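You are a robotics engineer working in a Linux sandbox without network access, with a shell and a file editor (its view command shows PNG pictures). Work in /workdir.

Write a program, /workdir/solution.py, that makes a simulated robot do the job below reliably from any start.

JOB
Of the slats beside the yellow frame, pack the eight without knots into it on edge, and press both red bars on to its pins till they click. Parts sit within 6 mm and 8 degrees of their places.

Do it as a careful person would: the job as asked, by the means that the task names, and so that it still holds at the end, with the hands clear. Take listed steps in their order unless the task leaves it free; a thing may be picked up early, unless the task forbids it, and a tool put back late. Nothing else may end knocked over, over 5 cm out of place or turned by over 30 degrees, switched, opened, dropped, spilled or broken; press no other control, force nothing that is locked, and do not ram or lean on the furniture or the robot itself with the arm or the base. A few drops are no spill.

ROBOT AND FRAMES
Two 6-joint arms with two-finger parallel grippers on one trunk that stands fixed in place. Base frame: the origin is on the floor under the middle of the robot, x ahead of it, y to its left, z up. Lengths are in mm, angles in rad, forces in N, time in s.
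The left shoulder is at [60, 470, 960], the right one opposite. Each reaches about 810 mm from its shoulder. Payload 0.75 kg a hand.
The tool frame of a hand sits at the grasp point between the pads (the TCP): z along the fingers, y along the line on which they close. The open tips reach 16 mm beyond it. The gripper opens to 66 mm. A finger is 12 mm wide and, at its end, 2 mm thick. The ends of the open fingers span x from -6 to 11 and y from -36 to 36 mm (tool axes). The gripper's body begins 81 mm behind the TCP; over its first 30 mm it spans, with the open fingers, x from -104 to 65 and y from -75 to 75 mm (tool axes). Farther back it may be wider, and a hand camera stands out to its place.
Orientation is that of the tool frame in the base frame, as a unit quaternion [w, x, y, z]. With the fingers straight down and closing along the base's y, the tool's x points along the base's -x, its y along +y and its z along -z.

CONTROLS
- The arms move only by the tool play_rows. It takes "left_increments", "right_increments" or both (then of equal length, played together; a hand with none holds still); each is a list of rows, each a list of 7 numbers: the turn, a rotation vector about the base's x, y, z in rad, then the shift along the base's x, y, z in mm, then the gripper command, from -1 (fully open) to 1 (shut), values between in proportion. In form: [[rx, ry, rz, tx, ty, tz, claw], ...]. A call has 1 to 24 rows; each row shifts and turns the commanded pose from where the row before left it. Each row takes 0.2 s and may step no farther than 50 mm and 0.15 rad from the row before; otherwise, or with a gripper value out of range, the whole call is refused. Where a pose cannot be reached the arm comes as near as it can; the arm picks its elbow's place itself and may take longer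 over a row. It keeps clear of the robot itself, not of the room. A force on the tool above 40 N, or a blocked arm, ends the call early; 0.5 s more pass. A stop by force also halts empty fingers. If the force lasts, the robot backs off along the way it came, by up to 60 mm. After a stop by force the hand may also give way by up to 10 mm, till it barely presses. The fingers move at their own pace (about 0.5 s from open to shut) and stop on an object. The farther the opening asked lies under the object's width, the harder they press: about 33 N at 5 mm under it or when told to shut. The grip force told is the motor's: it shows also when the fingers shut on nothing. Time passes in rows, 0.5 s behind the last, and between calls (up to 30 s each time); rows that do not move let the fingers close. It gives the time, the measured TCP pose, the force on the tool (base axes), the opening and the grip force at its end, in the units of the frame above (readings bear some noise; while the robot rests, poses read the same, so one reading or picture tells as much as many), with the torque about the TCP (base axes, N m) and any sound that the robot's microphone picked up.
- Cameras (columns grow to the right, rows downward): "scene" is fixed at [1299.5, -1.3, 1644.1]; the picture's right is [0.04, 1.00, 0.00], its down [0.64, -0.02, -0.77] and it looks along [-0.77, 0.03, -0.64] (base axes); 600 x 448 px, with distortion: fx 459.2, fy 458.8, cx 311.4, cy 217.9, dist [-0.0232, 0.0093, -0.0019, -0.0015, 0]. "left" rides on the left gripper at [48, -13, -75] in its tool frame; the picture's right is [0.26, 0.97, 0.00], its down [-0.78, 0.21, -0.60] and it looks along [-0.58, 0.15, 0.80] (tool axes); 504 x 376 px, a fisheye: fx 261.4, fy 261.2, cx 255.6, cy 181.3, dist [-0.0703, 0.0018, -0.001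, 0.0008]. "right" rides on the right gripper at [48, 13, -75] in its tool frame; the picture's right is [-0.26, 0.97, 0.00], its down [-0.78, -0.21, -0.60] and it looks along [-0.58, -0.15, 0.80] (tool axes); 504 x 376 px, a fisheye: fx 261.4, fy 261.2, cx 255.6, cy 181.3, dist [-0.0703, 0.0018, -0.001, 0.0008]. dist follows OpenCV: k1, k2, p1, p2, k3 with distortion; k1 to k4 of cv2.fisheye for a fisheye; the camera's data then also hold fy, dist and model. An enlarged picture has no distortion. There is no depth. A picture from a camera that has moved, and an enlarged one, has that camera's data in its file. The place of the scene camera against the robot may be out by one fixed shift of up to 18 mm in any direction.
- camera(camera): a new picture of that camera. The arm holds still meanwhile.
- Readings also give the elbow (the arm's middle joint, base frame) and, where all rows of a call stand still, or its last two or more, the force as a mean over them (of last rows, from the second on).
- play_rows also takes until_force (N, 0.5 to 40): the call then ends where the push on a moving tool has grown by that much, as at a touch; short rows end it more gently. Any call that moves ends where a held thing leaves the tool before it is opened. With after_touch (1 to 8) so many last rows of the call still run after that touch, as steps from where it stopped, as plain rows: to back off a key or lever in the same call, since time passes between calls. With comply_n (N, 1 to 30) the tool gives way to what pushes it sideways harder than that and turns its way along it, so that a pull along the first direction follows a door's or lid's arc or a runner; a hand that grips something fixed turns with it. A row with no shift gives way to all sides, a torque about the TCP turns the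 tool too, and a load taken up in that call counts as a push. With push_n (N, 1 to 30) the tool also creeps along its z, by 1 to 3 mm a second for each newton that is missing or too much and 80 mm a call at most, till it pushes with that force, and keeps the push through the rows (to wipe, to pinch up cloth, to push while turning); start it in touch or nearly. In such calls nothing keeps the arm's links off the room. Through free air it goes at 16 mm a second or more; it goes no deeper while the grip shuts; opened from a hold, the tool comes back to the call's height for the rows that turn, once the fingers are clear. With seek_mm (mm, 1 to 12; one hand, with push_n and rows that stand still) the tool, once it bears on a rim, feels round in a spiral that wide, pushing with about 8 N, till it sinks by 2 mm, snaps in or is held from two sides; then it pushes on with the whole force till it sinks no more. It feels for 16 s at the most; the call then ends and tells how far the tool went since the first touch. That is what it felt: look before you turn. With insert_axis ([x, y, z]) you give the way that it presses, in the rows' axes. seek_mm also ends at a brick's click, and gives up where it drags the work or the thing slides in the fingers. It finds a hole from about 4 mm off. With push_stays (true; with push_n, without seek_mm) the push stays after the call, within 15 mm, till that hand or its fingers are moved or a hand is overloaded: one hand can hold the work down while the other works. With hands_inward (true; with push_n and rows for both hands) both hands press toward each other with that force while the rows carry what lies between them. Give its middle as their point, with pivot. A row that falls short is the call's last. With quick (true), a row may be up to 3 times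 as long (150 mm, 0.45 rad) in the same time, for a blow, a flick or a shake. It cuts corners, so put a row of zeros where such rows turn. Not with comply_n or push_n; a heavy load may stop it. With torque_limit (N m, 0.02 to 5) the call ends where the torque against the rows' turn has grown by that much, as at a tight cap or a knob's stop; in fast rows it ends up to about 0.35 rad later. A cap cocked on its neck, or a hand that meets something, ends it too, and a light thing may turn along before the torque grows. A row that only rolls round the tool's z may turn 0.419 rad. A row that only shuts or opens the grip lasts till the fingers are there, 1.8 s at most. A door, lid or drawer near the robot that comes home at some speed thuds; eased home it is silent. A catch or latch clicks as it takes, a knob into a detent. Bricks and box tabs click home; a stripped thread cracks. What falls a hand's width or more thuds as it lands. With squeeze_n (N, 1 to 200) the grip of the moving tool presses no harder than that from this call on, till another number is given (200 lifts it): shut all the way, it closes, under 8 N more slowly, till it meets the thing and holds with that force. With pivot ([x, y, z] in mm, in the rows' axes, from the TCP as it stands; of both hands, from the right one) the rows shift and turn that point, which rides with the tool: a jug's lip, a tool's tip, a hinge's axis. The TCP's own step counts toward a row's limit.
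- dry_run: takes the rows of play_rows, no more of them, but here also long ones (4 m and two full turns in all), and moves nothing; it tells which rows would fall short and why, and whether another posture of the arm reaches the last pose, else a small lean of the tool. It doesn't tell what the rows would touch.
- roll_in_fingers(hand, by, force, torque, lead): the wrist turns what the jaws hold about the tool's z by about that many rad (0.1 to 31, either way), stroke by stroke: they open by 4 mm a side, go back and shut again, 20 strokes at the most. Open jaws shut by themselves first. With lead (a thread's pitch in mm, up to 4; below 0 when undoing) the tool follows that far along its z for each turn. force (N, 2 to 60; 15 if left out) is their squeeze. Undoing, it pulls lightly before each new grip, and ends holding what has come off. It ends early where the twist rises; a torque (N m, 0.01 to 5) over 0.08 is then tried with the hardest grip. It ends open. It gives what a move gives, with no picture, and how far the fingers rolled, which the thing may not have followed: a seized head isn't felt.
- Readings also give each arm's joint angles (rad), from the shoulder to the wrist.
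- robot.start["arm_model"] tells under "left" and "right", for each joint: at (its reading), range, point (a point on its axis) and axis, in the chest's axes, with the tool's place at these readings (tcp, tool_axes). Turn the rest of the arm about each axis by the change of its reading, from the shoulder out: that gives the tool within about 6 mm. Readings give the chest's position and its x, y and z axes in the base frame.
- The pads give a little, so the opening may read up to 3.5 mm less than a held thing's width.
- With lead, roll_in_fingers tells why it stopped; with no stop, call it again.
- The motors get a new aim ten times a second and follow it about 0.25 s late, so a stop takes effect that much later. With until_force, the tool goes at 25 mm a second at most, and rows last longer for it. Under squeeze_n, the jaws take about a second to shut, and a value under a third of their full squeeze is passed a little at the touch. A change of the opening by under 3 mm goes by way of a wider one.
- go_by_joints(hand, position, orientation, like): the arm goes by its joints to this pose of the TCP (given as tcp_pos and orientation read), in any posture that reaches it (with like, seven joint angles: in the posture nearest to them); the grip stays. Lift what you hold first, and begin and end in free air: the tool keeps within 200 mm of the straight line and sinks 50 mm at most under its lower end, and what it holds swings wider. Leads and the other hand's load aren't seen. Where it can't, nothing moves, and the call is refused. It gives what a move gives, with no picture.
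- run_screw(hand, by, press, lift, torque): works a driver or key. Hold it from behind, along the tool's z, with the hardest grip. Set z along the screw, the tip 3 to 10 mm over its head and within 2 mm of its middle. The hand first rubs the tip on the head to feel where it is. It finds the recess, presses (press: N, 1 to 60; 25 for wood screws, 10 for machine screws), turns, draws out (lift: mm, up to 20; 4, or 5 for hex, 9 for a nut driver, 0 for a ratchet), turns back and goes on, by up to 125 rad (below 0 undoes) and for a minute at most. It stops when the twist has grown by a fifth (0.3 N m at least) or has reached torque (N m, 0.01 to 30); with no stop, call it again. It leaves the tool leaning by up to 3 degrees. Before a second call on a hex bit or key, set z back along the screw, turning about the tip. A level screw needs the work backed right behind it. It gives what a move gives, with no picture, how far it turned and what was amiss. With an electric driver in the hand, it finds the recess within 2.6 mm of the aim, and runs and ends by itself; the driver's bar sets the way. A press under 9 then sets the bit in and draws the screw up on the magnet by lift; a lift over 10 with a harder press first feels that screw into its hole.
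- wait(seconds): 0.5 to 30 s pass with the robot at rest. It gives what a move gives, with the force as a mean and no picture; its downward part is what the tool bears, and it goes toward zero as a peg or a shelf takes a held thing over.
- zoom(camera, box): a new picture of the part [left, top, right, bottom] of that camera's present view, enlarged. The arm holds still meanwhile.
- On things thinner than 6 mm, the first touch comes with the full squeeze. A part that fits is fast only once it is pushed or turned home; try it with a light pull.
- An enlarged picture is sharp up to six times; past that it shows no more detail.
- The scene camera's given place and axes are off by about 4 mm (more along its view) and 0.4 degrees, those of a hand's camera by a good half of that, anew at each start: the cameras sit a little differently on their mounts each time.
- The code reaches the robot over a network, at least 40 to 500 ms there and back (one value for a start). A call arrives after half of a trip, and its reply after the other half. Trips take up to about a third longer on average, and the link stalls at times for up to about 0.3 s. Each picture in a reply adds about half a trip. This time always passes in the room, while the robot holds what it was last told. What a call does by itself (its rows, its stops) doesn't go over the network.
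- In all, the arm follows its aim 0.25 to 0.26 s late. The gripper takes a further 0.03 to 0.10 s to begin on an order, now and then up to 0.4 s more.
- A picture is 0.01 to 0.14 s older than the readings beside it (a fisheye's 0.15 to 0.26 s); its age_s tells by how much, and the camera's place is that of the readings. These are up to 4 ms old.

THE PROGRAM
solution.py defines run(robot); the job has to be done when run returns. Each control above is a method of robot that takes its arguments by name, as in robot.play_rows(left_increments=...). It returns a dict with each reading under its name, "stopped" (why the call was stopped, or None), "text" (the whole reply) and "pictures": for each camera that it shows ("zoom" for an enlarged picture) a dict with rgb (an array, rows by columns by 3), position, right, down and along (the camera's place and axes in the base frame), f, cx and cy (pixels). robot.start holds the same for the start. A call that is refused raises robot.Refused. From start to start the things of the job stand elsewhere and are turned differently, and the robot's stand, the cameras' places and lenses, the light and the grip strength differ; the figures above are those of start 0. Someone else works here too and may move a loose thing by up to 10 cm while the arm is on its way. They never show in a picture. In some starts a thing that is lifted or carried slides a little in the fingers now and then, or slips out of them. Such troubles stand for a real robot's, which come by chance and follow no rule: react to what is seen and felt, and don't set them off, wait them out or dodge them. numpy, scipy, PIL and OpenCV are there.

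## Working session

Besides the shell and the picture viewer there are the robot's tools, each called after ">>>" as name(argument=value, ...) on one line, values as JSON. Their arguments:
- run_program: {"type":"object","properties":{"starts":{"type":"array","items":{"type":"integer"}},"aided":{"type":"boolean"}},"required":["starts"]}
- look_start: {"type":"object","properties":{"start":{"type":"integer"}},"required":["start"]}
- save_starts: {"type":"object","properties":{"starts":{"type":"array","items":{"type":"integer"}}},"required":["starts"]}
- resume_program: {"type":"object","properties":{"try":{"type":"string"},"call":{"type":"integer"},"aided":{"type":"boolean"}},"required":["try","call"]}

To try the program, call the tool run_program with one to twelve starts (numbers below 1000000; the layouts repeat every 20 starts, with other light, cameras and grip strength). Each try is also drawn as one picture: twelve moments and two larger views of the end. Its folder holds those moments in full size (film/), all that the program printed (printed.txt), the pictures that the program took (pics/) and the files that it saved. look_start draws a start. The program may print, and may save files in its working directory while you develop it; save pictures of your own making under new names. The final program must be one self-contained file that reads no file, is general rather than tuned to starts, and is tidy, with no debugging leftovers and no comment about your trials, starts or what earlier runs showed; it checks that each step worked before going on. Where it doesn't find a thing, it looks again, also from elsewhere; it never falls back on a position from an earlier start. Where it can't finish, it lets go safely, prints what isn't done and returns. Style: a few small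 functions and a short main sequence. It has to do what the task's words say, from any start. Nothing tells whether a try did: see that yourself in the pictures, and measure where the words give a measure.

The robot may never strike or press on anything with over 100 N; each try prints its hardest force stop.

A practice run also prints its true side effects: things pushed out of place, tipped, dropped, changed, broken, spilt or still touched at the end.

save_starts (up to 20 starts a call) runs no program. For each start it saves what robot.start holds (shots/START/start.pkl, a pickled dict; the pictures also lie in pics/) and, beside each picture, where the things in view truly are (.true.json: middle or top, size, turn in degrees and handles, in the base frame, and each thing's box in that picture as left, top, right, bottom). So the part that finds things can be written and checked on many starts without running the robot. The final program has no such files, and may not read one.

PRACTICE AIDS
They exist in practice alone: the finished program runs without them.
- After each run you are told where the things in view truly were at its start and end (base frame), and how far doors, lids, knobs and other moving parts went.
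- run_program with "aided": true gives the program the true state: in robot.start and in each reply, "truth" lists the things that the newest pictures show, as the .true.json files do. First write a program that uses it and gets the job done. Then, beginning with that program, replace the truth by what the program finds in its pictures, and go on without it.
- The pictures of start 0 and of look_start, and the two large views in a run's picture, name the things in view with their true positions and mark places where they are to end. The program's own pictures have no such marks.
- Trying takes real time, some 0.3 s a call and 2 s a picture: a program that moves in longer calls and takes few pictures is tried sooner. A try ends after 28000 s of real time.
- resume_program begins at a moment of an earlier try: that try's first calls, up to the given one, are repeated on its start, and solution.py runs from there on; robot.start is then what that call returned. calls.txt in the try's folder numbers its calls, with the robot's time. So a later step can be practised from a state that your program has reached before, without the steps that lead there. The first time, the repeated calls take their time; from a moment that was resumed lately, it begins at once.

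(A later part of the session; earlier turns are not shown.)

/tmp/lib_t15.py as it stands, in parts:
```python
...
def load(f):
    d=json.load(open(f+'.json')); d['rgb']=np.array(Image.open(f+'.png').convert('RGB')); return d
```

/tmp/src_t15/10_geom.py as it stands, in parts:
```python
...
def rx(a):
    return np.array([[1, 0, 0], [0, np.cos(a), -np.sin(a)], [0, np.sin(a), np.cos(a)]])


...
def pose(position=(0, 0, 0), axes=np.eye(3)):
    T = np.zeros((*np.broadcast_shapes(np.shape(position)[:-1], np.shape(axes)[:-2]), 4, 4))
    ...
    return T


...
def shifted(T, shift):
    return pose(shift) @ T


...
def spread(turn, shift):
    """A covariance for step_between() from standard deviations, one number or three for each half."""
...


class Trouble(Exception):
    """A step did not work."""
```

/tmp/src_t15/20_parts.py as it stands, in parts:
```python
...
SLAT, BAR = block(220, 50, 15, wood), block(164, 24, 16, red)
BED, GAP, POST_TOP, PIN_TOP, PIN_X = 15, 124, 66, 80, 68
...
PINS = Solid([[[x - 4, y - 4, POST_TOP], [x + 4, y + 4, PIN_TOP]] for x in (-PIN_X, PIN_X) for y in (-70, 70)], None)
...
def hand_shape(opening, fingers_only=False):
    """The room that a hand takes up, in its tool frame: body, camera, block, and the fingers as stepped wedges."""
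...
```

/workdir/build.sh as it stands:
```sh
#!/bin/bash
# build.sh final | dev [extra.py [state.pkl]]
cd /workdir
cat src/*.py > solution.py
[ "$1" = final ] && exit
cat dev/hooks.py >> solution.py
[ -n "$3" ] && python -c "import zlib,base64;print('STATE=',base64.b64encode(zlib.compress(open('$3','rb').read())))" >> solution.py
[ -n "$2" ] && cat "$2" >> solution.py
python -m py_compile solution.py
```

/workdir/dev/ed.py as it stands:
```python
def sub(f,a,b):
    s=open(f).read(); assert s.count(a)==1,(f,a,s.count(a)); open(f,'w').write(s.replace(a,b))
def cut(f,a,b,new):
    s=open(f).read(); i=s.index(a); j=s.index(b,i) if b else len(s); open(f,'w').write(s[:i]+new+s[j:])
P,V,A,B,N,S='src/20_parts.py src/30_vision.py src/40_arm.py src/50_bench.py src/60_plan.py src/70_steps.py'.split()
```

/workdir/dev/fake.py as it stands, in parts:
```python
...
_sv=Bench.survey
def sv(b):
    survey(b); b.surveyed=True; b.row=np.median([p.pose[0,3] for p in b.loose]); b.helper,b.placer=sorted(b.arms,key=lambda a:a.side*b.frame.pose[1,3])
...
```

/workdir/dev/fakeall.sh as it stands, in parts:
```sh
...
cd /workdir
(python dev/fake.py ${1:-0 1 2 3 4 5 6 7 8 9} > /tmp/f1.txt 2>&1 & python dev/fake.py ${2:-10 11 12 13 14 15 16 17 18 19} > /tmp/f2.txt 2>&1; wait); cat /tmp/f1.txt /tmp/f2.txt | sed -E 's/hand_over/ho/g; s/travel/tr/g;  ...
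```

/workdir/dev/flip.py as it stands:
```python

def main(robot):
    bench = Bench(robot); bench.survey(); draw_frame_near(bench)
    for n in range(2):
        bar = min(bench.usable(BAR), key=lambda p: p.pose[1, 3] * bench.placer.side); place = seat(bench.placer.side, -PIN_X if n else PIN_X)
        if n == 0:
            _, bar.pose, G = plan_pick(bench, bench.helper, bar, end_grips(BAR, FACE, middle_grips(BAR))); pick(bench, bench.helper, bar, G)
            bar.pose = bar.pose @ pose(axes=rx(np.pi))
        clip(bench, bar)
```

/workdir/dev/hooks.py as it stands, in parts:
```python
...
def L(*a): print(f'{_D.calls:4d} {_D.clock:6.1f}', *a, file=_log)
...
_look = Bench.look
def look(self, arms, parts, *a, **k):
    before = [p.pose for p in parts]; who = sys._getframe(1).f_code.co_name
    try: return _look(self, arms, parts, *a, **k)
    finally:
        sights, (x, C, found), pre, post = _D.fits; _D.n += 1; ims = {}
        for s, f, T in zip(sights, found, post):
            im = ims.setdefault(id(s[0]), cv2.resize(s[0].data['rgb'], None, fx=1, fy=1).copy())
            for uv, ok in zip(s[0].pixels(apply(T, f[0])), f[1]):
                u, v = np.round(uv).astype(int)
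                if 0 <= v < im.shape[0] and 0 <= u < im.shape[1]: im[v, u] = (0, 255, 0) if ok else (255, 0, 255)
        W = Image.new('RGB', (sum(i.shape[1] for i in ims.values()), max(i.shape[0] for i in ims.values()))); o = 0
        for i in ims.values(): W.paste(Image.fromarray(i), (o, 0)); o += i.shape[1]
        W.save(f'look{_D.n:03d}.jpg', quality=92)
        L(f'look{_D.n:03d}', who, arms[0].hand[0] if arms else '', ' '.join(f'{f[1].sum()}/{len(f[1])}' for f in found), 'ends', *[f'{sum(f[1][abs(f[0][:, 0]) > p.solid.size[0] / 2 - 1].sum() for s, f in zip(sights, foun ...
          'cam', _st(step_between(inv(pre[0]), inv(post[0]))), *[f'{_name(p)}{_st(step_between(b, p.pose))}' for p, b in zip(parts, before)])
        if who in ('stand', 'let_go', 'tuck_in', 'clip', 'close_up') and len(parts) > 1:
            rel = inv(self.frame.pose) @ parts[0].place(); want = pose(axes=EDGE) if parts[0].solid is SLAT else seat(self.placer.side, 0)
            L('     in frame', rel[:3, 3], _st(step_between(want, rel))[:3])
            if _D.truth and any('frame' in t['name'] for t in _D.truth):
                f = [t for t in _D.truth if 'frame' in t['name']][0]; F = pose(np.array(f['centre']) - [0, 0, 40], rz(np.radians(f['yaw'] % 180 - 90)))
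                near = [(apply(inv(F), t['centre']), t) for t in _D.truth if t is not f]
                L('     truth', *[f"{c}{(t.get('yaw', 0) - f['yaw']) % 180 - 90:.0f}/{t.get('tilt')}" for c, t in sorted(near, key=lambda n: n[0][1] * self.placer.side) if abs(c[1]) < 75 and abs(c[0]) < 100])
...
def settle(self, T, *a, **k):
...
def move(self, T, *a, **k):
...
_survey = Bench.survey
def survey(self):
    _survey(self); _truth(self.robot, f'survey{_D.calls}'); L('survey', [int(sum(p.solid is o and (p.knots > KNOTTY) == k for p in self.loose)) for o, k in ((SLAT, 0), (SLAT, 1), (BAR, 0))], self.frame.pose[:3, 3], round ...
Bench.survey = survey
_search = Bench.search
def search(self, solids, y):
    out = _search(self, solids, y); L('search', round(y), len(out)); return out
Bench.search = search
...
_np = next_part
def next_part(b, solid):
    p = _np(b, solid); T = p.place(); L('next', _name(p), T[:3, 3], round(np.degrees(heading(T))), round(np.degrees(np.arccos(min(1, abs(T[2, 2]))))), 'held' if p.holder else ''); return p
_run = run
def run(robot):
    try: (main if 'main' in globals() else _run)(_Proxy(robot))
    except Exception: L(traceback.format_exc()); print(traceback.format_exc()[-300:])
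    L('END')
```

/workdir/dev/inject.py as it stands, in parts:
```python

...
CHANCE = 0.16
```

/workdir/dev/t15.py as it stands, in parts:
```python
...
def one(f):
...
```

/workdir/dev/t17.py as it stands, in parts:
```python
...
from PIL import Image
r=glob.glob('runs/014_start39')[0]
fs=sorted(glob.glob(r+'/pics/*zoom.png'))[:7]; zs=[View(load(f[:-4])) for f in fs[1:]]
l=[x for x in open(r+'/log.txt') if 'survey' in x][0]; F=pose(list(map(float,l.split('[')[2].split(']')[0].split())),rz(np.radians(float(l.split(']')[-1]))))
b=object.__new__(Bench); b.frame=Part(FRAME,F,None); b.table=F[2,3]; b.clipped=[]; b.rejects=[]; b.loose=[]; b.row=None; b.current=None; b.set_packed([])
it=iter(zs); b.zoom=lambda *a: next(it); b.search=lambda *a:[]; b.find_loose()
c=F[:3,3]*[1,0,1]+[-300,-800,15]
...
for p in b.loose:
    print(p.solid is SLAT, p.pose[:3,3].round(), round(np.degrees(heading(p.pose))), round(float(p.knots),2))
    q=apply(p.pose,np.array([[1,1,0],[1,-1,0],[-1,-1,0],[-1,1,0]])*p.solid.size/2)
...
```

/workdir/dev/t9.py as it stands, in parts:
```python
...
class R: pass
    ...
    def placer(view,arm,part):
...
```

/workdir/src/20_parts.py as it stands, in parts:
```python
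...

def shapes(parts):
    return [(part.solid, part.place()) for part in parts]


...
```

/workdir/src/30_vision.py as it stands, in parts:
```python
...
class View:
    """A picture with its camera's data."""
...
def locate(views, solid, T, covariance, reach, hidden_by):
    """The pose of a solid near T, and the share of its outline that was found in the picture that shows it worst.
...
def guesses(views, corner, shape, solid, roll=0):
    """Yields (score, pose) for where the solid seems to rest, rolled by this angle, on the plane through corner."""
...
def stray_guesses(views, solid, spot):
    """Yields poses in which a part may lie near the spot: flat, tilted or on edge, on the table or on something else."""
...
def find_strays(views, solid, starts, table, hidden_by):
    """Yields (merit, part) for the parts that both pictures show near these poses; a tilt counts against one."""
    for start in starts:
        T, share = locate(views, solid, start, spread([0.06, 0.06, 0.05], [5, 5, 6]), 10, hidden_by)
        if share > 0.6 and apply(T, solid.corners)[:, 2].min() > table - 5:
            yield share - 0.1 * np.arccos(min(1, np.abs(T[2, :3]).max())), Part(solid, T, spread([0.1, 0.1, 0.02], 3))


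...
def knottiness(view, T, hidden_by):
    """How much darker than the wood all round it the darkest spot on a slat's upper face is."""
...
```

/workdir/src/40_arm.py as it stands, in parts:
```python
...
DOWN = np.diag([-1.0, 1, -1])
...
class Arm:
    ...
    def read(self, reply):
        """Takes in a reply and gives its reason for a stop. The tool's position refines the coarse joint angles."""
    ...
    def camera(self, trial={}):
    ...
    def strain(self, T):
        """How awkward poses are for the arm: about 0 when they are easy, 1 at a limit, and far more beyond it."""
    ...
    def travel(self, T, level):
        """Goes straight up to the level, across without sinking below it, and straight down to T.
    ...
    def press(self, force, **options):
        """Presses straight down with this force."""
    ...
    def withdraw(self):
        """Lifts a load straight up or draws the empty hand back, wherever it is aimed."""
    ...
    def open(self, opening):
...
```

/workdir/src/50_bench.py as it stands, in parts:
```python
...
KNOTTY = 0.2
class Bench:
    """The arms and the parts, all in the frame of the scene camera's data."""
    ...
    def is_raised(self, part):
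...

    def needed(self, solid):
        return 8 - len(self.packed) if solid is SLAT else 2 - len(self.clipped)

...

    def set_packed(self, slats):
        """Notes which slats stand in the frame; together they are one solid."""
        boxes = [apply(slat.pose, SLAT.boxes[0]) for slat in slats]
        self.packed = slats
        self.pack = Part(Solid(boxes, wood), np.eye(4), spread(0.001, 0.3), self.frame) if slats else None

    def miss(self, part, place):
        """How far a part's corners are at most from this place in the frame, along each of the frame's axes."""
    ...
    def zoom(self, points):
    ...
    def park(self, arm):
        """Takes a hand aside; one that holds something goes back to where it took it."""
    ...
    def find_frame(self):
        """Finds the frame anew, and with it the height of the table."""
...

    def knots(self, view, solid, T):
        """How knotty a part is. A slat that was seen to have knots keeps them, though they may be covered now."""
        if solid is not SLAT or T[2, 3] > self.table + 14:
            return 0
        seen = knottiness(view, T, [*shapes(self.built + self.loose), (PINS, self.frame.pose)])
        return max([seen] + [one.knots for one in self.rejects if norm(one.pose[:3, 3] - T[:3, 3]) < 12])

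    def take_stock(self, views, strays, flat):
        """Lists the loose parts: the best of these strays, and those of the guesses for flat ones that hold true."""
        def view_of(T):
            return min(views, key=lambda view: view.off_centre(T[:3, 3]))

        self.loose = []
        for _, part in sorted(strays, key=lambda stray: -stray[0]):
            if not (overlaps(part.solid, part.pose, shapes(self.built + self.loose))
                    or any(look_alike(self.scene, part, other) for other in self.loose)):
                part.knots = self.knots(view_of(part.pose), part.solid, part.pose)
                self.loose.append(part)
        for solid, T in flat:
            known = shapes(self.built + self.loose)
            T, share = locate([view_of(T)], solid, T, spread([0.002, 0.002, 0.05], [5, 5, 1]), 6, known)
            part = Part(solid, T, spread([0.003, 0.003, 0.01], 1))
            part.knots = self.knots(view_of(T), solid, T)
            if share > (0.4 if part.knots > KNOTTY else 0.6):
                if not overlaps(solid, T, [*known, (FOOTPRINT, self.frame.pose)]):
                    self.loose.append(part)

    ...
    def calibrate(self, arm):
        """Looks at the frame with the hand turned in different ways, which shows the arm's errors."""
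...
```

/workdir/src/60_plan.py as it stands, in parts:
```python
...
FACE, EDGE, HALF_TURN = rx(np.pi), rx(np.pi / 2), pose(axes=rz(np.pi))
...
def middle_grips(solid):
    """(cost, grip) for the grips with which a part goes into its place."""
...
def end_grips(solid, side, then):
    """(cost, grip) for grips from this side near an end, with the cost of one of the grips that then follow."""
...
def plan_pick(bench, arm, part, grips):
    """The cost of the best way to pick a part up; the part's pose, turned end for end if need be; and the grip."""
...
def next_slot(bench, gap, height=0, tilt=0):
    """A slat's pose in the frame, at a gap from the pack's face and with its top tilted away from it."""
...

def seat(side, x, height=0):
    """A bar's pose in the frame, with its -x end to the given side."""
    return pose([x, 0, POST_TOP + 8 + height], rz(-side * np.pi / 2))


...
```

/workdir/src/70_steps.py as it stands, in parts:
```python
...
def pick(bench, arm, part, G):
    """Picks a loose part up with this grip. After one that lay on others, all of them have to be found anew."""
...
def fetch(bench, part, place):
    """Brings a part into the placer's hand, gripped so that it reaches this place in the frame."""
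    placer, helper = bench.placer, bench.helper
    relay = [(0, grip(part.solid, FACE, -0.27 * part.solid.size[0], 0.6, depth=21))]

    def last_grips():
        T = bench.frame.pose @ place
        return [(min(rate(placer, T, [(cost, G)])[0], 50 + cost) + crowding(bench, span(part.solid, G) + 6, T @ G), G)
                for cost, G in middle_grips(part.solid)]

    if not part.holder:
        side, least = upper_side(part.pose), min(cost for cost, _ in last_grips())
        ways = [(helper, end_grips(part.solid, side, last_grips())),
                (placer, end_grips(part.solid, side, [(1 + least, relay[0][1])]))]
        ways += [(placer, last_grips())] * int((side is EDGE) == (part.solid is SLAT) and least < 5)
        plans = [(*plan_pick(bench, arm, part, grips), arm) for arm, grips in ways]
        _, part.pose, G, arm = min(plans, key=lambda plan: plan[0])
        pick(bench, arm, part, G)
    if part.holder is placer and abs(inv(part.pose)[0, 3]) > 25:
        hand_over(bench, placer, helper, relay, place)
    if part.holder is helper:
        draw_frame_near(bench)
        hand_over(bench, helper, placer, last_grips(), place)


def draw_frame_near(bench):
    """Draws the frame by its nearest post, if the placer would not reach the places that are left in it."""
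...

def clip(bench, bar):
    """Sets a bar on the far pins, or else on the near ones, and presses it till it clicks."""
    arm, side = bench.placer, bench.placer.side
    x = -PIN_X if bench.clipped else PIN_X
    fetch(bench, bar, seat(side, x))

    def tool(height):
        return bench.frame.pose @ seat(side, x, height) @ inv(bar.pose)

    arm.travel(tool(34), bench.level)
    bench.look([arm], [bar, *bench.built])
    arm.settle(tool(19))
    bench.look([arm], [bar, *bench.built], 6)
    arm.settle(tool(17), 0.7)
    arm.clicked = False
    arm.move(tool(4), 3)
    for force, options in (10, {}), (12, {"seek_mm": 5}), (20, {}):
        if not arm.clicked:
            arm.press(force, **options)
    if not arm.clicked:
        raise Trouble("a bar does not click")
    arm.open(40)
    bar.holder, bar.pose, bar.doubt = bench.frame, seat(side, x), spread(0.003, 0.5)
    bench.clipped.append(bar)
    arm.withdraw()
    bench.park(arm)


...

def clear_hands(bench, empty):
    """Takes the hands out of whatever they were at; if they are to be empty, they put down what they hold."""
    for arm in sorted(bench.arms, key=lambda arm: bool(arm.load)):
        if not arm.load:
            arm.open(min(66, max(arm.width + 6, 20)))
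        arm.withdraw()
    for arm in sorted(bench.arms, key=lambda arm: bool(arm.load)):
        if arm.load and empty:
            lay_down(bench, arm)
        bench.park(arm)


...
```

View /workdir/runs/015_start48/film.png

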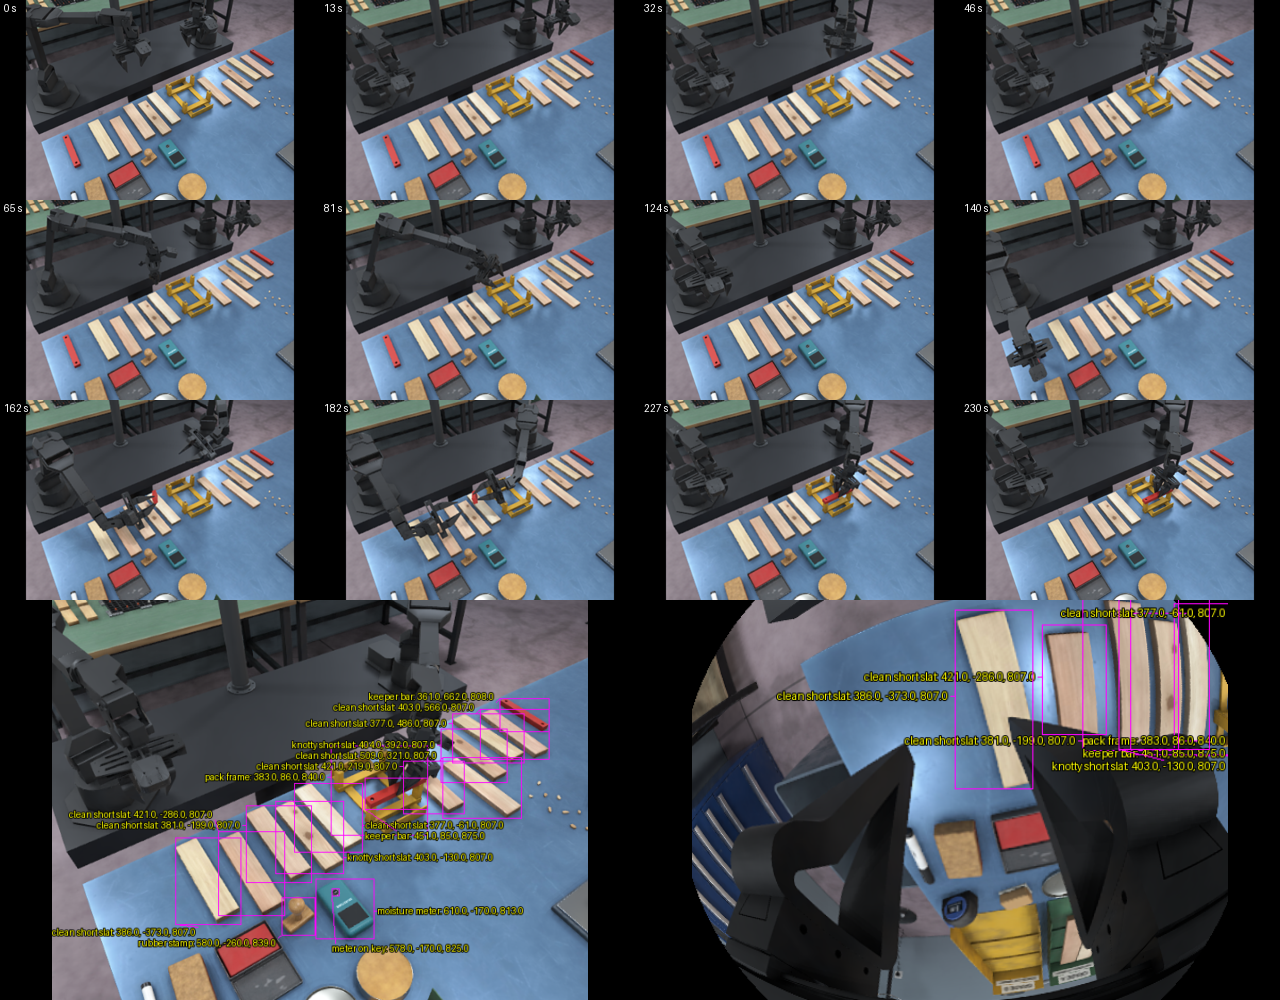

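```bash
cd /workdir && grep -h "DROP bar" runs/014_*/log.txt | wc -l; python - <<'EOF'
import pickle,glob
for f in sorted(glob.glob('runs/014_*/drop*.pkl')):
    d=pickle.load(open(f,'rb')); o=[(t['centre'],t.get('tilt')) for t in d['truth'] if 'keeper' in t['name'] and t.get('tilt')]
    if o: print(f,o)
EOF
grep -h "odd.*kee" runs/01[1-3]_*/log.txt | cut -c1-150 | head; sed -i 's/if n == 0:/if n == 1:/; s/bar = min(bench.usable(BAR), key=lambda p: p.pose\[1, 3\] \* bench.placer.side)/bar = max(bench.usable(BAR) + [p for p in bench.loose if p.solid is BAR], key=lambda p: p.pose[1, 3] * bench.placer.side)/' dev/flip.py; ./build.sh dev dev/flip.py
```

```text
1
 680 1311.8    odd kee[530.0, 73.0, 875.0]/92.0/0
 697 1326.2    odd kee[530.0, 73.0, 875.0]/92.0/0
 623 1331.3    odd kee[620.0, 162.0, 875.0]/-84.0/0
 649 1279.3    odd kee[516.0, -604.0, 840.0]/66.0/1
 659 1290.0    odd kee[511.0, -601.0, 905.0]/65.0/0
 669 1309.1    odd kee[508.0, -601.0, 903.0]/66.0/0
 679 1328.0    odd kee[510.0, -600.0, 903.0]/66.0/0
 689 1347.3    odd kee[509.0, -602.0, 903.0]/66.0/0
 699 1366.3    odd kee[509.0, -600.0, 903.0]/65.0/0
 709 1384.7    odd kee[509.0, -600.0, 904.0]/66.0/0
```

>>> run_program(starts=[48], aided=true)

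```text
start 48: the program ran to its end; ended at 295 s after 114 calls; force stops 0; side effects: keeper is still touched; picture: runs/016_start48/film.png
truly, at the start (base frame, mm): pack frame middle [387.0, 82.0, 840.0], turned -92.0 degrees; clean short slat middle [421.0, 219.0, 807.0], turned 178.0 degrees; clean short slat middle [509.0, 321.0, 807.0], turned 1.0 degrees; clean short slat middle [377.0, 486.0, 807.0], turned 2.0 degrees; clean short slat middle [403.0, 566.0, 807.0], turned -4.0 degrees; clean short slat middle [377.0, -61.0, 807.0], turned 1.0 degrees; clean short slat middle [381.0, -199.0, 807.0], turned 180.0 degrees; clean short slat middle [421.0, -286.0, 807.0], turned -1.0 degrees; clean short slat middle [386.0, -373.0, 807.0], turned 1.0 degrees; keeper bar middle [361.0, 662.0, 808.0], turned 180.0 degrees; keeper bar middle [369.0, -504.0, 808.0], turned -1.0 degrees; knotty short slat middle [403.0, -130.0, 807.0], turned 1.0 degrees; meter on key middle [578.0, -170.0, 825.0], slid to -0.0 (shut 0.0, open 2.0); knotty short slat middle [404.0, 392.0, 807.0], turned 0.0 degrees; rubber stamp middle [580.0, -260.0, 839.0], turned -82.0 degrees; moisture meter middle [610.0, -170.0, 813.0], turned -90.0 degrees
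truly, at the end (base frame, mm): pack frame middle [385.0, 84.0, 840.0], turned -93.0 degrees; clean short slat middle [421.0, 219.0, 807.0], turned 178.0 degrees; clean short slat middle [509.0, 321.0, 807.0], turned 1.0 degrees; clean short slat middle [377.0, 486.0, 807.0], turned 2.0 degrees; clean short slat middle [403.0, 566.0, 807.0], turned -4.0 degrees; clean short slat middle [377.0, -61.0, 807.0], turned 1.0 degrees; clean short slat middle [381.0, -199.0, 807.0], turned 180.0 degrees; clean short slat middle [421.0, -286.0, 807.0], turned -1.0 degrees; clean short slat middle [386.0, -373.0, 807.0], turned 1.0 degrees; keeper bar middle [453.0, 81.0, 875.0], turned -93.0 degrees; keeper bar middle [317.0, 88.0, 875.0], turned -92.0 degrees; knotty short slat middle [403.0, -130.0, 807.0], turned 1.0 degrees; knotty short slat middle [404.0, 392.0, 807.0], turned 0.0 degrees; rubber stamp middle [580.0, -260.0, 839.0], turned -82.0 degrees; ink pad middle [620.0, -370.0, 808.0], turned -90.0 degrees; sanding block middle [600.0, -485.0, 815.0], turned -6.0 degrees
truly, parts that move: meter on key slides from 0 (shut) to 2 (open) mm: -0 at the start, -0 to -0 on the way, -0 at the end
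ion.py", line 1376, in main
    clip(bench, bar)
    ~~~~^^^^^^^^^^^^
  File "solution.py", line 1335, in g
    try: return f(bench, *a, **k)
                ~^^^^^^^^^^^^^^^^
  File "solution.py", line 1189, in clip
    raise Trouble("a bar does not click")
<run_path>.Trouble: a bar does not click
```

```bash
cd /workdir && grep "REPLY\|TROUBLE\|odd\|== clip" runs/016_start48/log.txt | cut -c1-200; grep -n "look.*clip\|look.*hand_over" runs/016_start48/log.txt | cut -c1-60; cat /tmp/t15.txt | tail -n +19
```

```text
  36   94.6 == clip 0
  62  173.2 REPLY play_rows ['heard: snap']
  80  206.9 == clip 0
 112  291.6 REPLY play_rows ['the left tool went since the first touch: [-3.0, 3.8, -1.2]']
 113  294.1 TROUBLE clip a bar does not click ('l', array([314.3,  94.7, 895.7]))
 114  294.1    odd kee[453.0, 81.0, 875.0]/-93.0/0 kee[317.0, 88.0, 875.0]/-92.0/180
18:  52  156.1 look010 clip l 66/66 73/74 347/357 445/472 en
22:  56  161.3 look011 clip l 64/66 73/73 348/354 421/439 en
40:  87  226.6 look015 hand_over l 131/131 37/48 75/81 ends 
42:  90  231.5 look016 hand_over l 130/130 74/77 ends 30/31 
47:  99  253.7 look017 clip l 64/64 78/78 206/221 458/470 50
51: 104  261.3 look018 clip l 63/63 78/78 243/246 419/425 45
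start24/drop3 searched[3, 1, 2, 0] 198s knots 0.06/0.22 MISS clean [387.0, -51.0, 807.0]
      BAD clean [382.0, -81.0, 822.0]/180 e[-3.6  1.2  2.2] a-0 tilt21 k0.00
      BAD clean [345.0, -366.0, 807.0]/0 e[6.4 0.6 9.7] a0 tilt1 k0.00
      BAD clean [382.0, -81.0, 822.0]/180 e[-30.3 -57.3 -14.5] a-25 tilt0 k0.22
start24/drop4 searched[3, 1, 2, 0] 189s knots 0.06/0.22 MISS clean [387.0, -51.0, 807.0]
      BAD clean [382.0, -81.0, 822.0]/180 e[-2.4  1.2  3.7] a-0 tilt21 k0.00
      BAD clean [382.0, -81.0, 822.0]/180 e[-30.3 -57.3 -14.5] a-25 tilt0 k0.22
start24/drop5 searched[3, 1, 2, 0] 148s knots 0.06/0.20 MISS clean [387.0, -51.0, 807.0]
      ok  clean [382.0, -81.0, 822.0]/180 e[0.6 0.3 1.7] a-1 tilt3 k0.00
      BAD clean [382.0, -81.0, 822.0]/180 e[-30.3 -56.8 -14.5] a-26 tilt0 k0.20
start24/drop6 searched[3, 1, 2, 0] 133s knots 0.05/0.34 MISS clean [367.0, -148.0, 834.0] MISS clean [387.0, -51.0, 807.0]
      BAD clean [361.0, 295.0, 807.0]/0 e[ 3.  -0.1  7. ] a-1 tilt21 k0.02
      ok  clean [382.0, -81.0, 822.0]/180 e[0.6 0.4 1.6] a-1 tilt2 k0.00
start25/drop1 searched[1] 56s knots 0.07/0.36 
      ok  clean [483.0, 158.0, 841.0]/90 e[-0.   0.5 -0.9] a0 tilt90 k0.00
start25/drop2 searched[1] 57s knots 0.07/0.36 
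      ok  clean [483.0, 158.0, 841.0]/90 e[-0.2  1.  -1.2] a1 tilt89 k0.00
start28/drop1 searched[] 24s knots 0.06/0.34 
      BAD clean [381.0, -199.0, 807.0]/0 e[24.1 68.6  0.3] a2 tilt0 k0.42
start28/drop2 searched[1] 66s knots 0.06/0.34 
      ok  clean [389.0, 104.0, 823.0]/180 e[ 1.7 -0.6  0.6] a0 tilt2 k0.00
      BAD clean [381.0, -199.0, 807.0]/0 e[24.1 68.6  0.3] a2 tilt0 k0.42
start28/drop3 searched[1, 3, 0, 2] 124s knots 0.06/0.34 MISS clean [386.0, 30.0, 891.0]
      ok  clean [389.0, 104.0, 823.0]/180 e[ 2.3 -0.8  1.4] a0 tilt2 k0.00
start33/drop1 searched[1] 45s knots 0.06/0.35 
      ok  clean [524.0, 95.0, 823.0]/0 e[-1.1  1.1 -1.7] a-0 tilt1 k0.00
start33/drop2 searched[3, 1] 66s knots 0.06/0.35 
      ok  clean [524.0, 95.0, 823.0]/0 e[-1.2  1.2 -1.8] a-0 tilt1 k0.00
      ok  clean [506.0, -137.0, 822.0]/0 e[-1.1 -0.4 -1.4] a0 tilt1 k0.00
start33/drop3 searched[3, 1] 62s knots 0.07/0.35 
      ok  clean [524.0, 95.0, 823.0]/0 e[-1.2  1.6 -2.3] a-0 tilt1 k0.00
      ok  clean [506.0, -137.0, 822.0]/0 e[-1.1 -0.4 -1.4] a1 tilt1 k0.00
start33/drop4 searched[3, 1, 2] 89s knots 0.05/0.36 MISS clean [506.0, -137.0, 824.0]
      ok  clean [522.0, 98.0, 823.0]/0 e[-0.3 -0.  -0.5] a0 tilt1 k0.00
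      BAD clean [509.0, -92.0, 832.0]/32 e[-0.7  4.1 -6.4] a1 tilt33 k0.00
      BAD knotty[504.0, -232.0, 807.0]/0 e[-0.9 -0.6  7.4] a-0 tilt27 k0.00
start33/drop5 searched[3, 1, 2] 99s knots 0.05/0.35 MISS clean [506.0, -137.0, 824.0]
      ok  clean [522.0, 98.0, 823.0]/0 e[-0.5  0.4 -1.1] a0 tilt1 k0.00
      BAD clean [509.0, -92.0, 832.0]/32 e[-0.8  4.6 -7.1] a0 tilt33 k0.00
      BAD knotty[504.0, -232.0, 807.0]/0 e[-1.  -0.7  7.8] a-0 tilt27 k0.00
start34/drop1 searched[] 17s knots 0.07/0.36 
start34/drop2 searched[0] 58s knots 0.07/0.32 
      ok  keeper[486.0, 374.0, 823.0]/0 e[ 0.3  1.8 -0.9] a0 tilt3 k0.00
      BAD clean [518.0, 478.0, 807.0]/0 e[1.2 4.2 5.6] a0 tilt19 k0.07
start34/drop3 searched[0, 1, 3] 131s knots 0.06/0.34 MISS knotty[503.0, -130.0, 807.0]
      ok  keeper[486.0, 374.0, 823.0]/0 e[ 0.4  1.7 -0.7] a0 tilt4 k0.00
      ok  clean [540.0, -80.0, 822.0]/0 e[-0.4  0.  -1.1] a0 tilt1 k0.00
start34/drop4 searched[0, 1, 3] 139s knots 0.07/0.32 MISS knotty[503.0, -130.0, 807.0]
      ok  keeper[486.0, 374.0, 823.0]/0 e[-0.1  2.5 -1.6] a0 tilt3 k0.00
      ok  clean [540.0, -80.0, 822.0]/0 e[-0.4 -0.1 -1. ] a0 tilt1 k0.00
start34/drop5 searched[0, 1, 3] 129s knots 0.06/0.33 MISS knotty[503.0, -130.0, 807.0]
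      ok  keeper[486.0, 374.0, 823.0]/0 e[ 0.   2.3 -1.4] a0 tilt4 k0.00
      ok  clean [540.0, -80.0, 822.0]/0 e[-0.4 -0.1 -0.9] a0 tilt1 k0.00
start34/drop6 searched[0, 1, 3, 2] 170s knots 0.06/0.33 MISS clean [540.0, -80.0, 822.0] MISS knotty[503.0, -130.0, 807.0]
      ok  keeper[486.0, 374.0, 823.0]/0 e[ 0.5  1.5 -0.5] a0 tilt4 k0.00
      BAD clean [513.0, -155.0, 836.0]/11 e[-4.8  1.2 -7.8] a-0 tilt6 k0.00
start36/drop1 searched[] 20s knots 0.07/0.36 
start36/drop2 searched[] 19s knots 0.07/0.36 
start37/drop1 searched[] 22s knots 0.07/0.36 
start37/drop2 searched[3] 47s knots 0.06/0.36 
      ok  clean [398.0, -61.0, 820.0]/173 e[ 0.9 -0.5  0. ] a0 tilt7 k0.00
start39/drop1 searched[] 27s knots 0.06/0.37 
start39/drop2 searched[] 19s knots 0.06/0.37 
```

```bash
cd /workdir && pkill -f t15.py; python - <<'EOF'
exec(open('dev/ed.py').read())
cut(B,"    def needed(","    def set_packed(",'''    def to_do(self):
        """The kind of part that goes into the frame next, and how many of it are still needed."""
        return (SLAT, 8 - len(self.packed)) if len(self.packed) < 8 else (BAR, 2 - len(self.clipped))

    def usable(self):
        solid, count = self.to_do()
        return [part for part in self.loose if part.solid is solid and part.knots < KNOTTY][:count]

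''')
cut(B,"    def knots(","    def take_stock(",'''    def knots(self, view, solid, T):
        """How knotty a part is. A slat that had knots at first keeps them, though they may be covered now."""
        if solid is not SLAT or T[2, 3] > self.table + 18:
            return 0
        seen = knottiness(view, T, [*shapes(self.built + self.loose), (PINS, self.frame.pose)])
        return max([seen] + [one.knots for one in self.rejects if same_spot(one.pose, T)])

''')
cut(B,"    def search(","    def look(",'''    def search(self, solid, y):
        """Gives (merit, part) for what a hand's camera and the scene camera both show near y, however it lies."""
        arm, spot = max(self.arms, key=lambda arm: arm.side * y), np.array([self.row, y, self.table])
        posts = [pose(spot, rx(-arm.side * tilt)) @ pose([-130, 0, 260], DOWN) for tilt in (0, 0.15, 0.3, 0.45, 0.6)]
        arm.opening = 66
        arm.travel(next((T for T in posts if arm.strain(T) < 1), posts[-1]), self.level + 40)
        views = [self.zoom(spot + list(itertools.product((-170, 200), (-170, 170), (0, 90)))),
                 View(self.robot.camera(camera=arm.hand)["pictures"][arm.hand])]
        views[1].pose, hidden_by = arm.camera(), [*shapes(self.built), (hand_shape(66, True), arm.place())]
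        self.park(arm)
        starts = [*stray_guesses(views, solid, spot), *([self.current.place()] if self.current else [])]
        return find_strays(views, solid, starts, self.table, hidden_by)

    def find_loose(self, in_doubt):
        """Finds the slats and bars. In doubt, and while some are missing, it searches from where the last one was."""
        centre = self.frame.pose[:3, 3] * [1, 0, 1]
        views = [self.zoom(centre + [[x, y + dy, 15] for x in (-260, 180) for dy in (-150, 150)])
                 for y in range(-650, 651, 260)]
        flat = [(solid, T) for solid in (SLAT, BAR)
                for _, T in guesses(views, centre + [-300, -800, 0], (280, 800), solid)]
        self.row = self.row or np.median([T[0, 3] for _, T in flat[:8]] + [centre[0]])
        flat = [(solid, T) for solid, T in flat if abs(T[0, 3] - self.row) < 220]
        unmoved = [part for part in self.loose + self.rejects if not (part is self.current or self.is_raised(part))]
        strays, lost, (solid, count) = [], self.current.place()[1, 3] if self.current else 0, self.to_do()
        self.take_stock(views, strays, flat)
        for y in lost + np.array(sorted(range(-1300, 1301, 130), key=abs)):
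            if abs(y) < 700 and (in_doubt or len(self.usable()) < count and not any(map(self.is_raised, self.usable()))):
                strays += [(merit, part) for merit, part in self.search(solid, y)
                           if not any(same_spot(part.pose, one.pose) for one in unmoved)]
                self.take_stock(views, strays, flat)
                in_doubt = False
        if not self.current:
            self.rejects = [part for part in self.loose if part.knots > KNOTTY]

    def survey(self, in_doubt):
        """Takes the hands aside and finds the parts. The arm on the frame's side is to place them."""
        for arm in sorted(self.arms, key=lambda arm: bool(arm.load)):
            self.park(arm)
        self.find_frame()
        if not self.placer:
            for arm in self.arms:
                self.calibrate(arm)
            self.helper, self.placer = sorted(self.arms, key=lambda arm: arm.side * self.frame.pose[1, 3])
        if not any(arm.load for arm in self.arms):
            self.find_loose(in_doubt)
            self.surveyed = True

''')
sub(P,'''def shapes(parts):''','''def same_spot(A, B):
    return norm(A[:3, 3] - B[:3, 3]) < 12


def shapes(parts):''')
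sub(V,"yield share - 0.1 * np.arccos","yield share - 0.2 * np.arccos")
sub(S,"    if part.holder is placer and abs(inv(part.pose)[0, 3]) > 25:","    if part.holder is placer and (abs(inv(part.pose)[0, 3]) > 25 or part.pose[2, 2] > 0.5):")
cut(S,"def clip(","def clear_hands(",'''def press_on(bench, bar, place):
    """Sets the placer's bar on the pins at this place in the frame and presses it; tells whether it clicked."""
    def tool(height):
        return bench.frame.pose @ shifted(place, [0, 0, height]) @ inv(bar.pose)

    arm = bench.placer
    arm.travel(tool(34), bench.level)
    bench.look([arm], [bar, *bench.built])
    arm.settle(tool(19))
    bench.look([arm], [bar, *bench.built], 6)
    arm.settle(tool(17), 0.7)
    arm.clicked = False
    arm.move(tool(4), 3)
    for force, options in (10, {}), (12, {"seek_mm": 5}), (20, {}):
        if not arm.clicked:
            arm.press(force, **options)
    return arm.clicked


def clip(bench, bar):
    """Clips a bar on the far pins, or else on the near ones. One that goes down without a click is turned over."""
    arm, place = bench.placer, seat(bench.placer.side, -PIN_X if bench.clipped else PIN_X)
    for turned in False, True:
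        fetch(bench, bar, place)
        if press_on(bench, bar, place):
            break
        if turned or bench.miss(bar, place)[2] > 5:
            raise Trouble("a bar does not click")
        arm.withdraw()
        bar.pose = bar.pose @ pose(axes=FACE)
    arm.open(40)
    bar.holder, bar.pose, bar.doubt = bench.frame, place, spread(0.003, 0.5)
    bench.clipped.append(bar)
    arm.withdraw()
    bench.park(arm)


def next_part(bench):
    """The part that is in a hand; else one that lies on something; else the one nearest to the frame."""
    parts = [arm.load for arm in bench.arms if arm.load] or bench.usable()
    if not parts:
        raise Trouble("the next part is not found")
    beside = bench.frame.pose[1, 3] + 30 * bench.placer.side
    bench.current = min(parts, key=lambda part: (not bench.is_raised(part), abs(part.pose[1, 3] - beside)))
    return bench.current


''')
cut(S,"def run(",None,'''def run(robot):
    bench, failures = Bench(robot), 0
    while failures < 9:
        try:
            if failures:
                clear_hands(bench, empty=failures > 1)
            if len(bench.clipped) == 2 or failures > 6:
                break
            if not bench.surveyed:
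                bench.survey(in_doubt=failures > 1)
            part = next_part(bench)
            (pack if part.solid is SLAT else clip)(bench, part)
            failures = 0
        except (Trouble, robot.Refused) as trouble:
            print(trouble)
            bench.surveyed, failures = False, failures + 1
    if len(bench.clipped) < 2:
        print(f"Not done: only {len(bench.packed)} of 8 slats are packed and {len(bench.clipped)} of 2 bars are on.")
''')
sub(N,'''def seat(side, x, height=0):''','''def seat(side, x):''')
sub(N,"POST_TOP + 8 + height]","POST_TOP + 8]")
H='dev/hooks.py'
sub(H,"def survey(self):\n    _survey(self);","def survey(self, in_doubt=False):\n    _survey(self, in_doubt);")
sub(H,"out = _search(self, solids, y);","out = list(_search(self, solids, y));")
sub(H,"def next_part(b, solid):\n    p = _np(b, solid);","def next_part(b):\n    p = _np(b);")
sub(H,"'tuck_in', 'clip', 'close_up')","'tuck_in', 'press_on', 'close_up')")
sub('dev/fake.py',"def sv(b):","def sv(b,in_doubt):")
EOF
cat > dev/flip.py <<'EOF'

def main(robot):
    bench = Bench(robot); bench.survey(); draw_frame_near(bench)
    bar = min([p for p in bench.loose if p.solid is BAR], key=lambda p: p.pose[1, 3] * bench.placer.side)
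    _, bar.pose, G = plan_pick(bench, bench.helper, bar, end_grips(BAR, FACE, middle_grips(BAR))); pick(bench, bench.helper, bar, G)
    bar.pose = bar.pose @ pose(axes=rx(np.pi)); clip(bench, bar)
    slat = next_part(bench); fetch(bench, slat, next_slot(bench, 19)); clear_hands(bench, True); bench.survey()
    bench.current = slat = max(bench.usable(), key=lambda p: p.pose[2, 3]); L('again', slat.pose[:3, 3]); fetch(bench, slat, next_slot(bench, 19)); clear_hands(bench, True); bench.survey()
EOF
./build.sh dev dev/flip.py; grep -n "self.current.place()\] if" src/50_bench.py
```

```text
113:        starts = [*stray_guesses(views, solid, spot), *([self.current.place()] if self.current else [])]
```

>>> run_program(starts=[51], aided=true)

```text
start 51: the program ran to its end; ended at 230 s after 90 calls; force stops 0; side effects: keeper is still touched; picture: runs/017_start51/film.png
truly, at the start (base frame, mm): pack frame middle [558.0, -13.0, 840.0], turned -90.0 degrees; clean short slat middle [590.0, 135.0, 807.0], turned -1.0 degrees; clean short slat middle [627.0, 218.0, 807.0], turned 2.0 degrees; clean short slat middle [576.0, 358.0, 807.0], turned 1.0 degrees; clean short slat middle [535.0, 449.0, 807.0], turned -1.0 degrees; clean short slat middle [596.0, -150.0, 807.0], turned 3.0 degrees; clean short slat middle [548.0, -317.0, 807.0], turned 4.0 degrees; clean short slat middle [547.0, -395.0, 807.0], turned -3.0 degrees; clean short slat middle [536.0, -471.0, 807.0], turned 0.0 degrees; keeper bar middle [506.0, 541.0, 808.0], turned -7.0 degrees; keeper bar middle [510.0, -601.0, 808.0], turned 66.0 degrees; knotty short slat middle [553.0, 292.0, 807.0], turned 0.0 degrees; knotty short slat middle [553.0, -230.0, 807.0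], turned 1.0 degrees
truly, at the end (base frame, mm): pack frame middle [540.0, -32.0, 840.0], turned -86.0 degrees; clean short slat middle [590.0, 135.0, 807.0], turned -1.0 degrees; clean short slat middle [627.0, 218.0, 807.0], turned 2.0 degrees; clean short slat middle [576.0, 358.0, 807.0], turned 1.0 degrees; clean short slat middle [535.0, 449.0, 807.0], turned -1.0 degrees; clean short slat middle [596.0, -150.0, 807.0], turned 3.0 degrees; clean short slat middle [548.0, -317.0, 807.0], turned 4.0 degrees; clean short slat middle [547.0, -395.0, 807.0], turned -3.0 degrees; clean short slat middle [536.0, -471.0, 807.0], turned 0.0 degrees; keeper bar middle [566.0, 58.0, 972.0], turned -15.0 degrees; keeper bar middle [510.0, -601.0, 808.0], turned 66.0 degrees; knotty short slat middle [553.0, 292.0, 807.0], turned 0.0 degrees; knotty short slat middle [553.0, -230.0, 807.0], turned 1.0 degrees; wood crumb middle [754.0, 306.0, 802.0], turned 63.0 degrees; meter on key middle [728.0, -270.0, 825.0], slid to -0.0 (shut 0.0, open 2.0); wood crumb middle [734.0, 362.0, 802.0], turned -68.0 degrees
truly, parts that move: meter on key slides from 0 (shut) to 2 (open) mm: -0 at the start, -0 to -0 on the way, -0 at the end
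   ~~~~~~~~^^^^^^^^^^^^^^^^^^^
  File "solution.py", line 1179, in press_on
    arm.travel(tool(34), bench.level)
    ~~~~~~~~~~^^^^^^^^^^^^^^^^^^^^^^^
  File "solution.py", line 582, in travel
    raise Trouble(f"the {self.hand} arm does not reach")
<run_path>.Trouble: the right arm does not reach
```

>>> run_program(starts=[48], aided=true)

```text
start 48: the program ran to its end; ended at 705 s after 263 calls; force stops 0; side effects: none; picture: runs/018_start48/film.png
truly, at the start (base frame, mm): pack frame middle [387.0, 82.0, 840.0], turned -92.0 degrees; clean short slat middle [421.0, 219.0, 807.0], turned 178.0 degrees; clean short slat middle [509.0, 321.0, 807.0], turned 1.0 degrees; clean short slat middle [377.0, 486.0, 807.0], turned 2.0 degrees; clean short slat middle [403.0, 566.0, 807.0], turned -4.0 degrees; clean short slat middle [377.0, -61.0, 807.0], turned 1.0 degrees; clean short slat middle [381.0, -199.0, 807.0], turned 180.0 degrees; clean short slat middle [421.0, -286.0, 807.0], turned -1.0 degrees; clean short slat middle [386.0, -373.0, 807.0], turned 1.0 degrees; keeper bar middle [361.0, 662.0, 808.0], turned 180.0 degrees; keeper bar middle [369.0, -504.0, 808.0], turned -1.0 degrees; knotty short slat middle [403.0, -130.0, 807.0], turned 1.0 degrees; meter on key middle [578.0, -170.0, 825.0], slid to -0.0 (shut 0.0, open 2.0); knotty short slat middle [404.0, 392.0, 807.0], turned 0.0 degrees; rubber stamp middle [580.0, -260.0, 839.0], turned -82.0 degrees; moisture meter middle [610.0, -170.0, 813.0], turned -90.0 degrees
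truly, at the end (base frame, mm): pack frame middle [378.0, 95.0, 840.0], turned -90.0 degrees; clean short slat middle [390.0, 232.0, 825.0], turned 0.0 degrees; clean short slat middle [509.0, 321.0, 807.0], turned 1.0 degrees; clean short slat middle [377.0, 486.0, 807.0], turned 2.0 degrees; clean short slat middle [403.0, 566.0, 807.0], turned -4.0 degrees; clean short slat middle [377.0, -61.0, 807.0], turned 1.0 degrees; clean short slat middle [381.0, -199.0, 807.0], turned 180.0 degrees; clean short slat middle [421.0, -286.0, 807.0], turned -1.0 degrees; clean short slat middle [386.0, -373.0, 807.0], turned 1.0 degrees; keeper bar middle [361.0, 662.0, 808.0], turned 180.0 degrees; keeper bar middle [446.0, 95.0, 875.0], turned -90.0 degrees; knotty short slat middle [404.0, 392.0, 807.0], turned 0.0 degrees; wood crumb middle [584.0, 461.0, 802.0], turned -68.0 degrees; sanding block middle [600.0, -485.0, 815.0], turned -6.0 degrees; ink pad middle [620.0, -370.0, 808.0], turned -90.0 degrees; rubber stamp middle [580.0, -260.0, 839.0], turned -82.0 degrees
truly, parts that move: meter on key slides from 0 (shut) to 2 (open) mm: -0 at the start, -0 to -0 on the way, -0 at the end
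```

```bash
cd /workdir && grep "REPLY\|TROUBLE\|odd\|== \|survey\|search\|next\|again\|Error" runs/018_start48/log.txt | cut -c1-200
```

```text
  36   94.7 survey [9, 2, 2] [385.4  89.  810.9] -2.1
  36   94.7 == pick 0 right
  50  146.9 == clip 0
  50  146.9 == hand_over 0 right left
  83  234.3 REPLY play_rows ['the left tool went since the first touch: [-4.2, 5.9, -1.1]']
  85  238.9 == hand_over 0 left right
 102  278.7 == hand_over 0 right left
 136  352.8 REPLY play_rows ['the left tool went since the first touch: [-0.5, 0.5, -0.9]', 'heard: snap', 'stopped in row 7 (left hand): it sank and bears again, or is held from two sides']
 140  363.0 next slat [419.4 226.4 818.2] -2 0 
 140  363.0 == pick 0 left
 155  391.7 == hand_over 0 left right
 176  448.8 == hand_over 0 right left
 199  499.5 == lay_down 0 left
 221  567.1 search 249 12
 222  567.1    odd cle[393.0, 244.0, 825.0]/0.0/90 kee[446.0, 95.0, 875.0]/-90.0/0
 222  567.1 survey [8, 2, 1] [376.7 101.7 810.9] 0.1
 222  567.1 again [392.2 249.2 837.5]
 222  567.1 == pick 0 left
 241  625.0 == lay_down 0 left
 262  685.7 search 240 11
 263  685.7    odd cle[390.0, 232.0, 825.0]/0.0/90 kee[446.0, 95.0, 875.0]/-90.0/0
 263  685.7 survey [8, 2, 1] [376.7 101.7 810.9] 0.1
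```

```bash
cd /workdir
sed -i "s#r=glob.glob('runs/014_start39')\[0\]#r=sys.argv[1]#; s/b.find_loose()/b.find_loose(False)/" dev/t17.py && python - <<'EOF'
s=open('dev/t17.py').read()
s=s.replace("b.search=lambda *a:[];","b.search=lambda *a:[]; _l=locate; shares={}\ndef locate(*a):\n    T,sh=_l(*a); shares[T.tobytes()]=sh; return T,sh\n").replace("\n b.find","\nb.find").replace("round(float(p.knots),2))","round(float(p.knots),2),round(shares[p.pose.tobytes()],2))")
s=s.replace("fs=sorted(glob.glob(r+'/pics/*zoom.png'))[:7];","fs=sorted(glob.glob(r+'/pics/*zoom.png')); fs=fs[6:13] if r>'runs/015' else fs[:7];")
open('dev/t17.py','w').write(s)
EOF
python dev/t17.py runs/018_start48
```

```text
True [399. 575. 818.] -4 0.07 1.0
True [ 382. -194.  818.] 0 0.04 0.96
True [ 387. -368.  818.] 1 0.05 0.96
True [ 422. -281.  818.] -1 0.03 0.85
True [374. 495. 818.] 2 0.05 1.0
True [507. 329. 818.] 1 0.06 0.99
True [419. 226. 818.] -2 0.03 0.99
True [376. -56. 818.] 1 0.02 0.99
True [401. 400. 818.] -2 0.36 0.55
True [ 403. -123.  818.] 1 0.41 0.59
True [243.  84. 818.] -90 0.06 0.61
False [357. 672. 819.] 0 0.0 1.0
False [ 371. -499.  819.] -1 0.0 0.83
```

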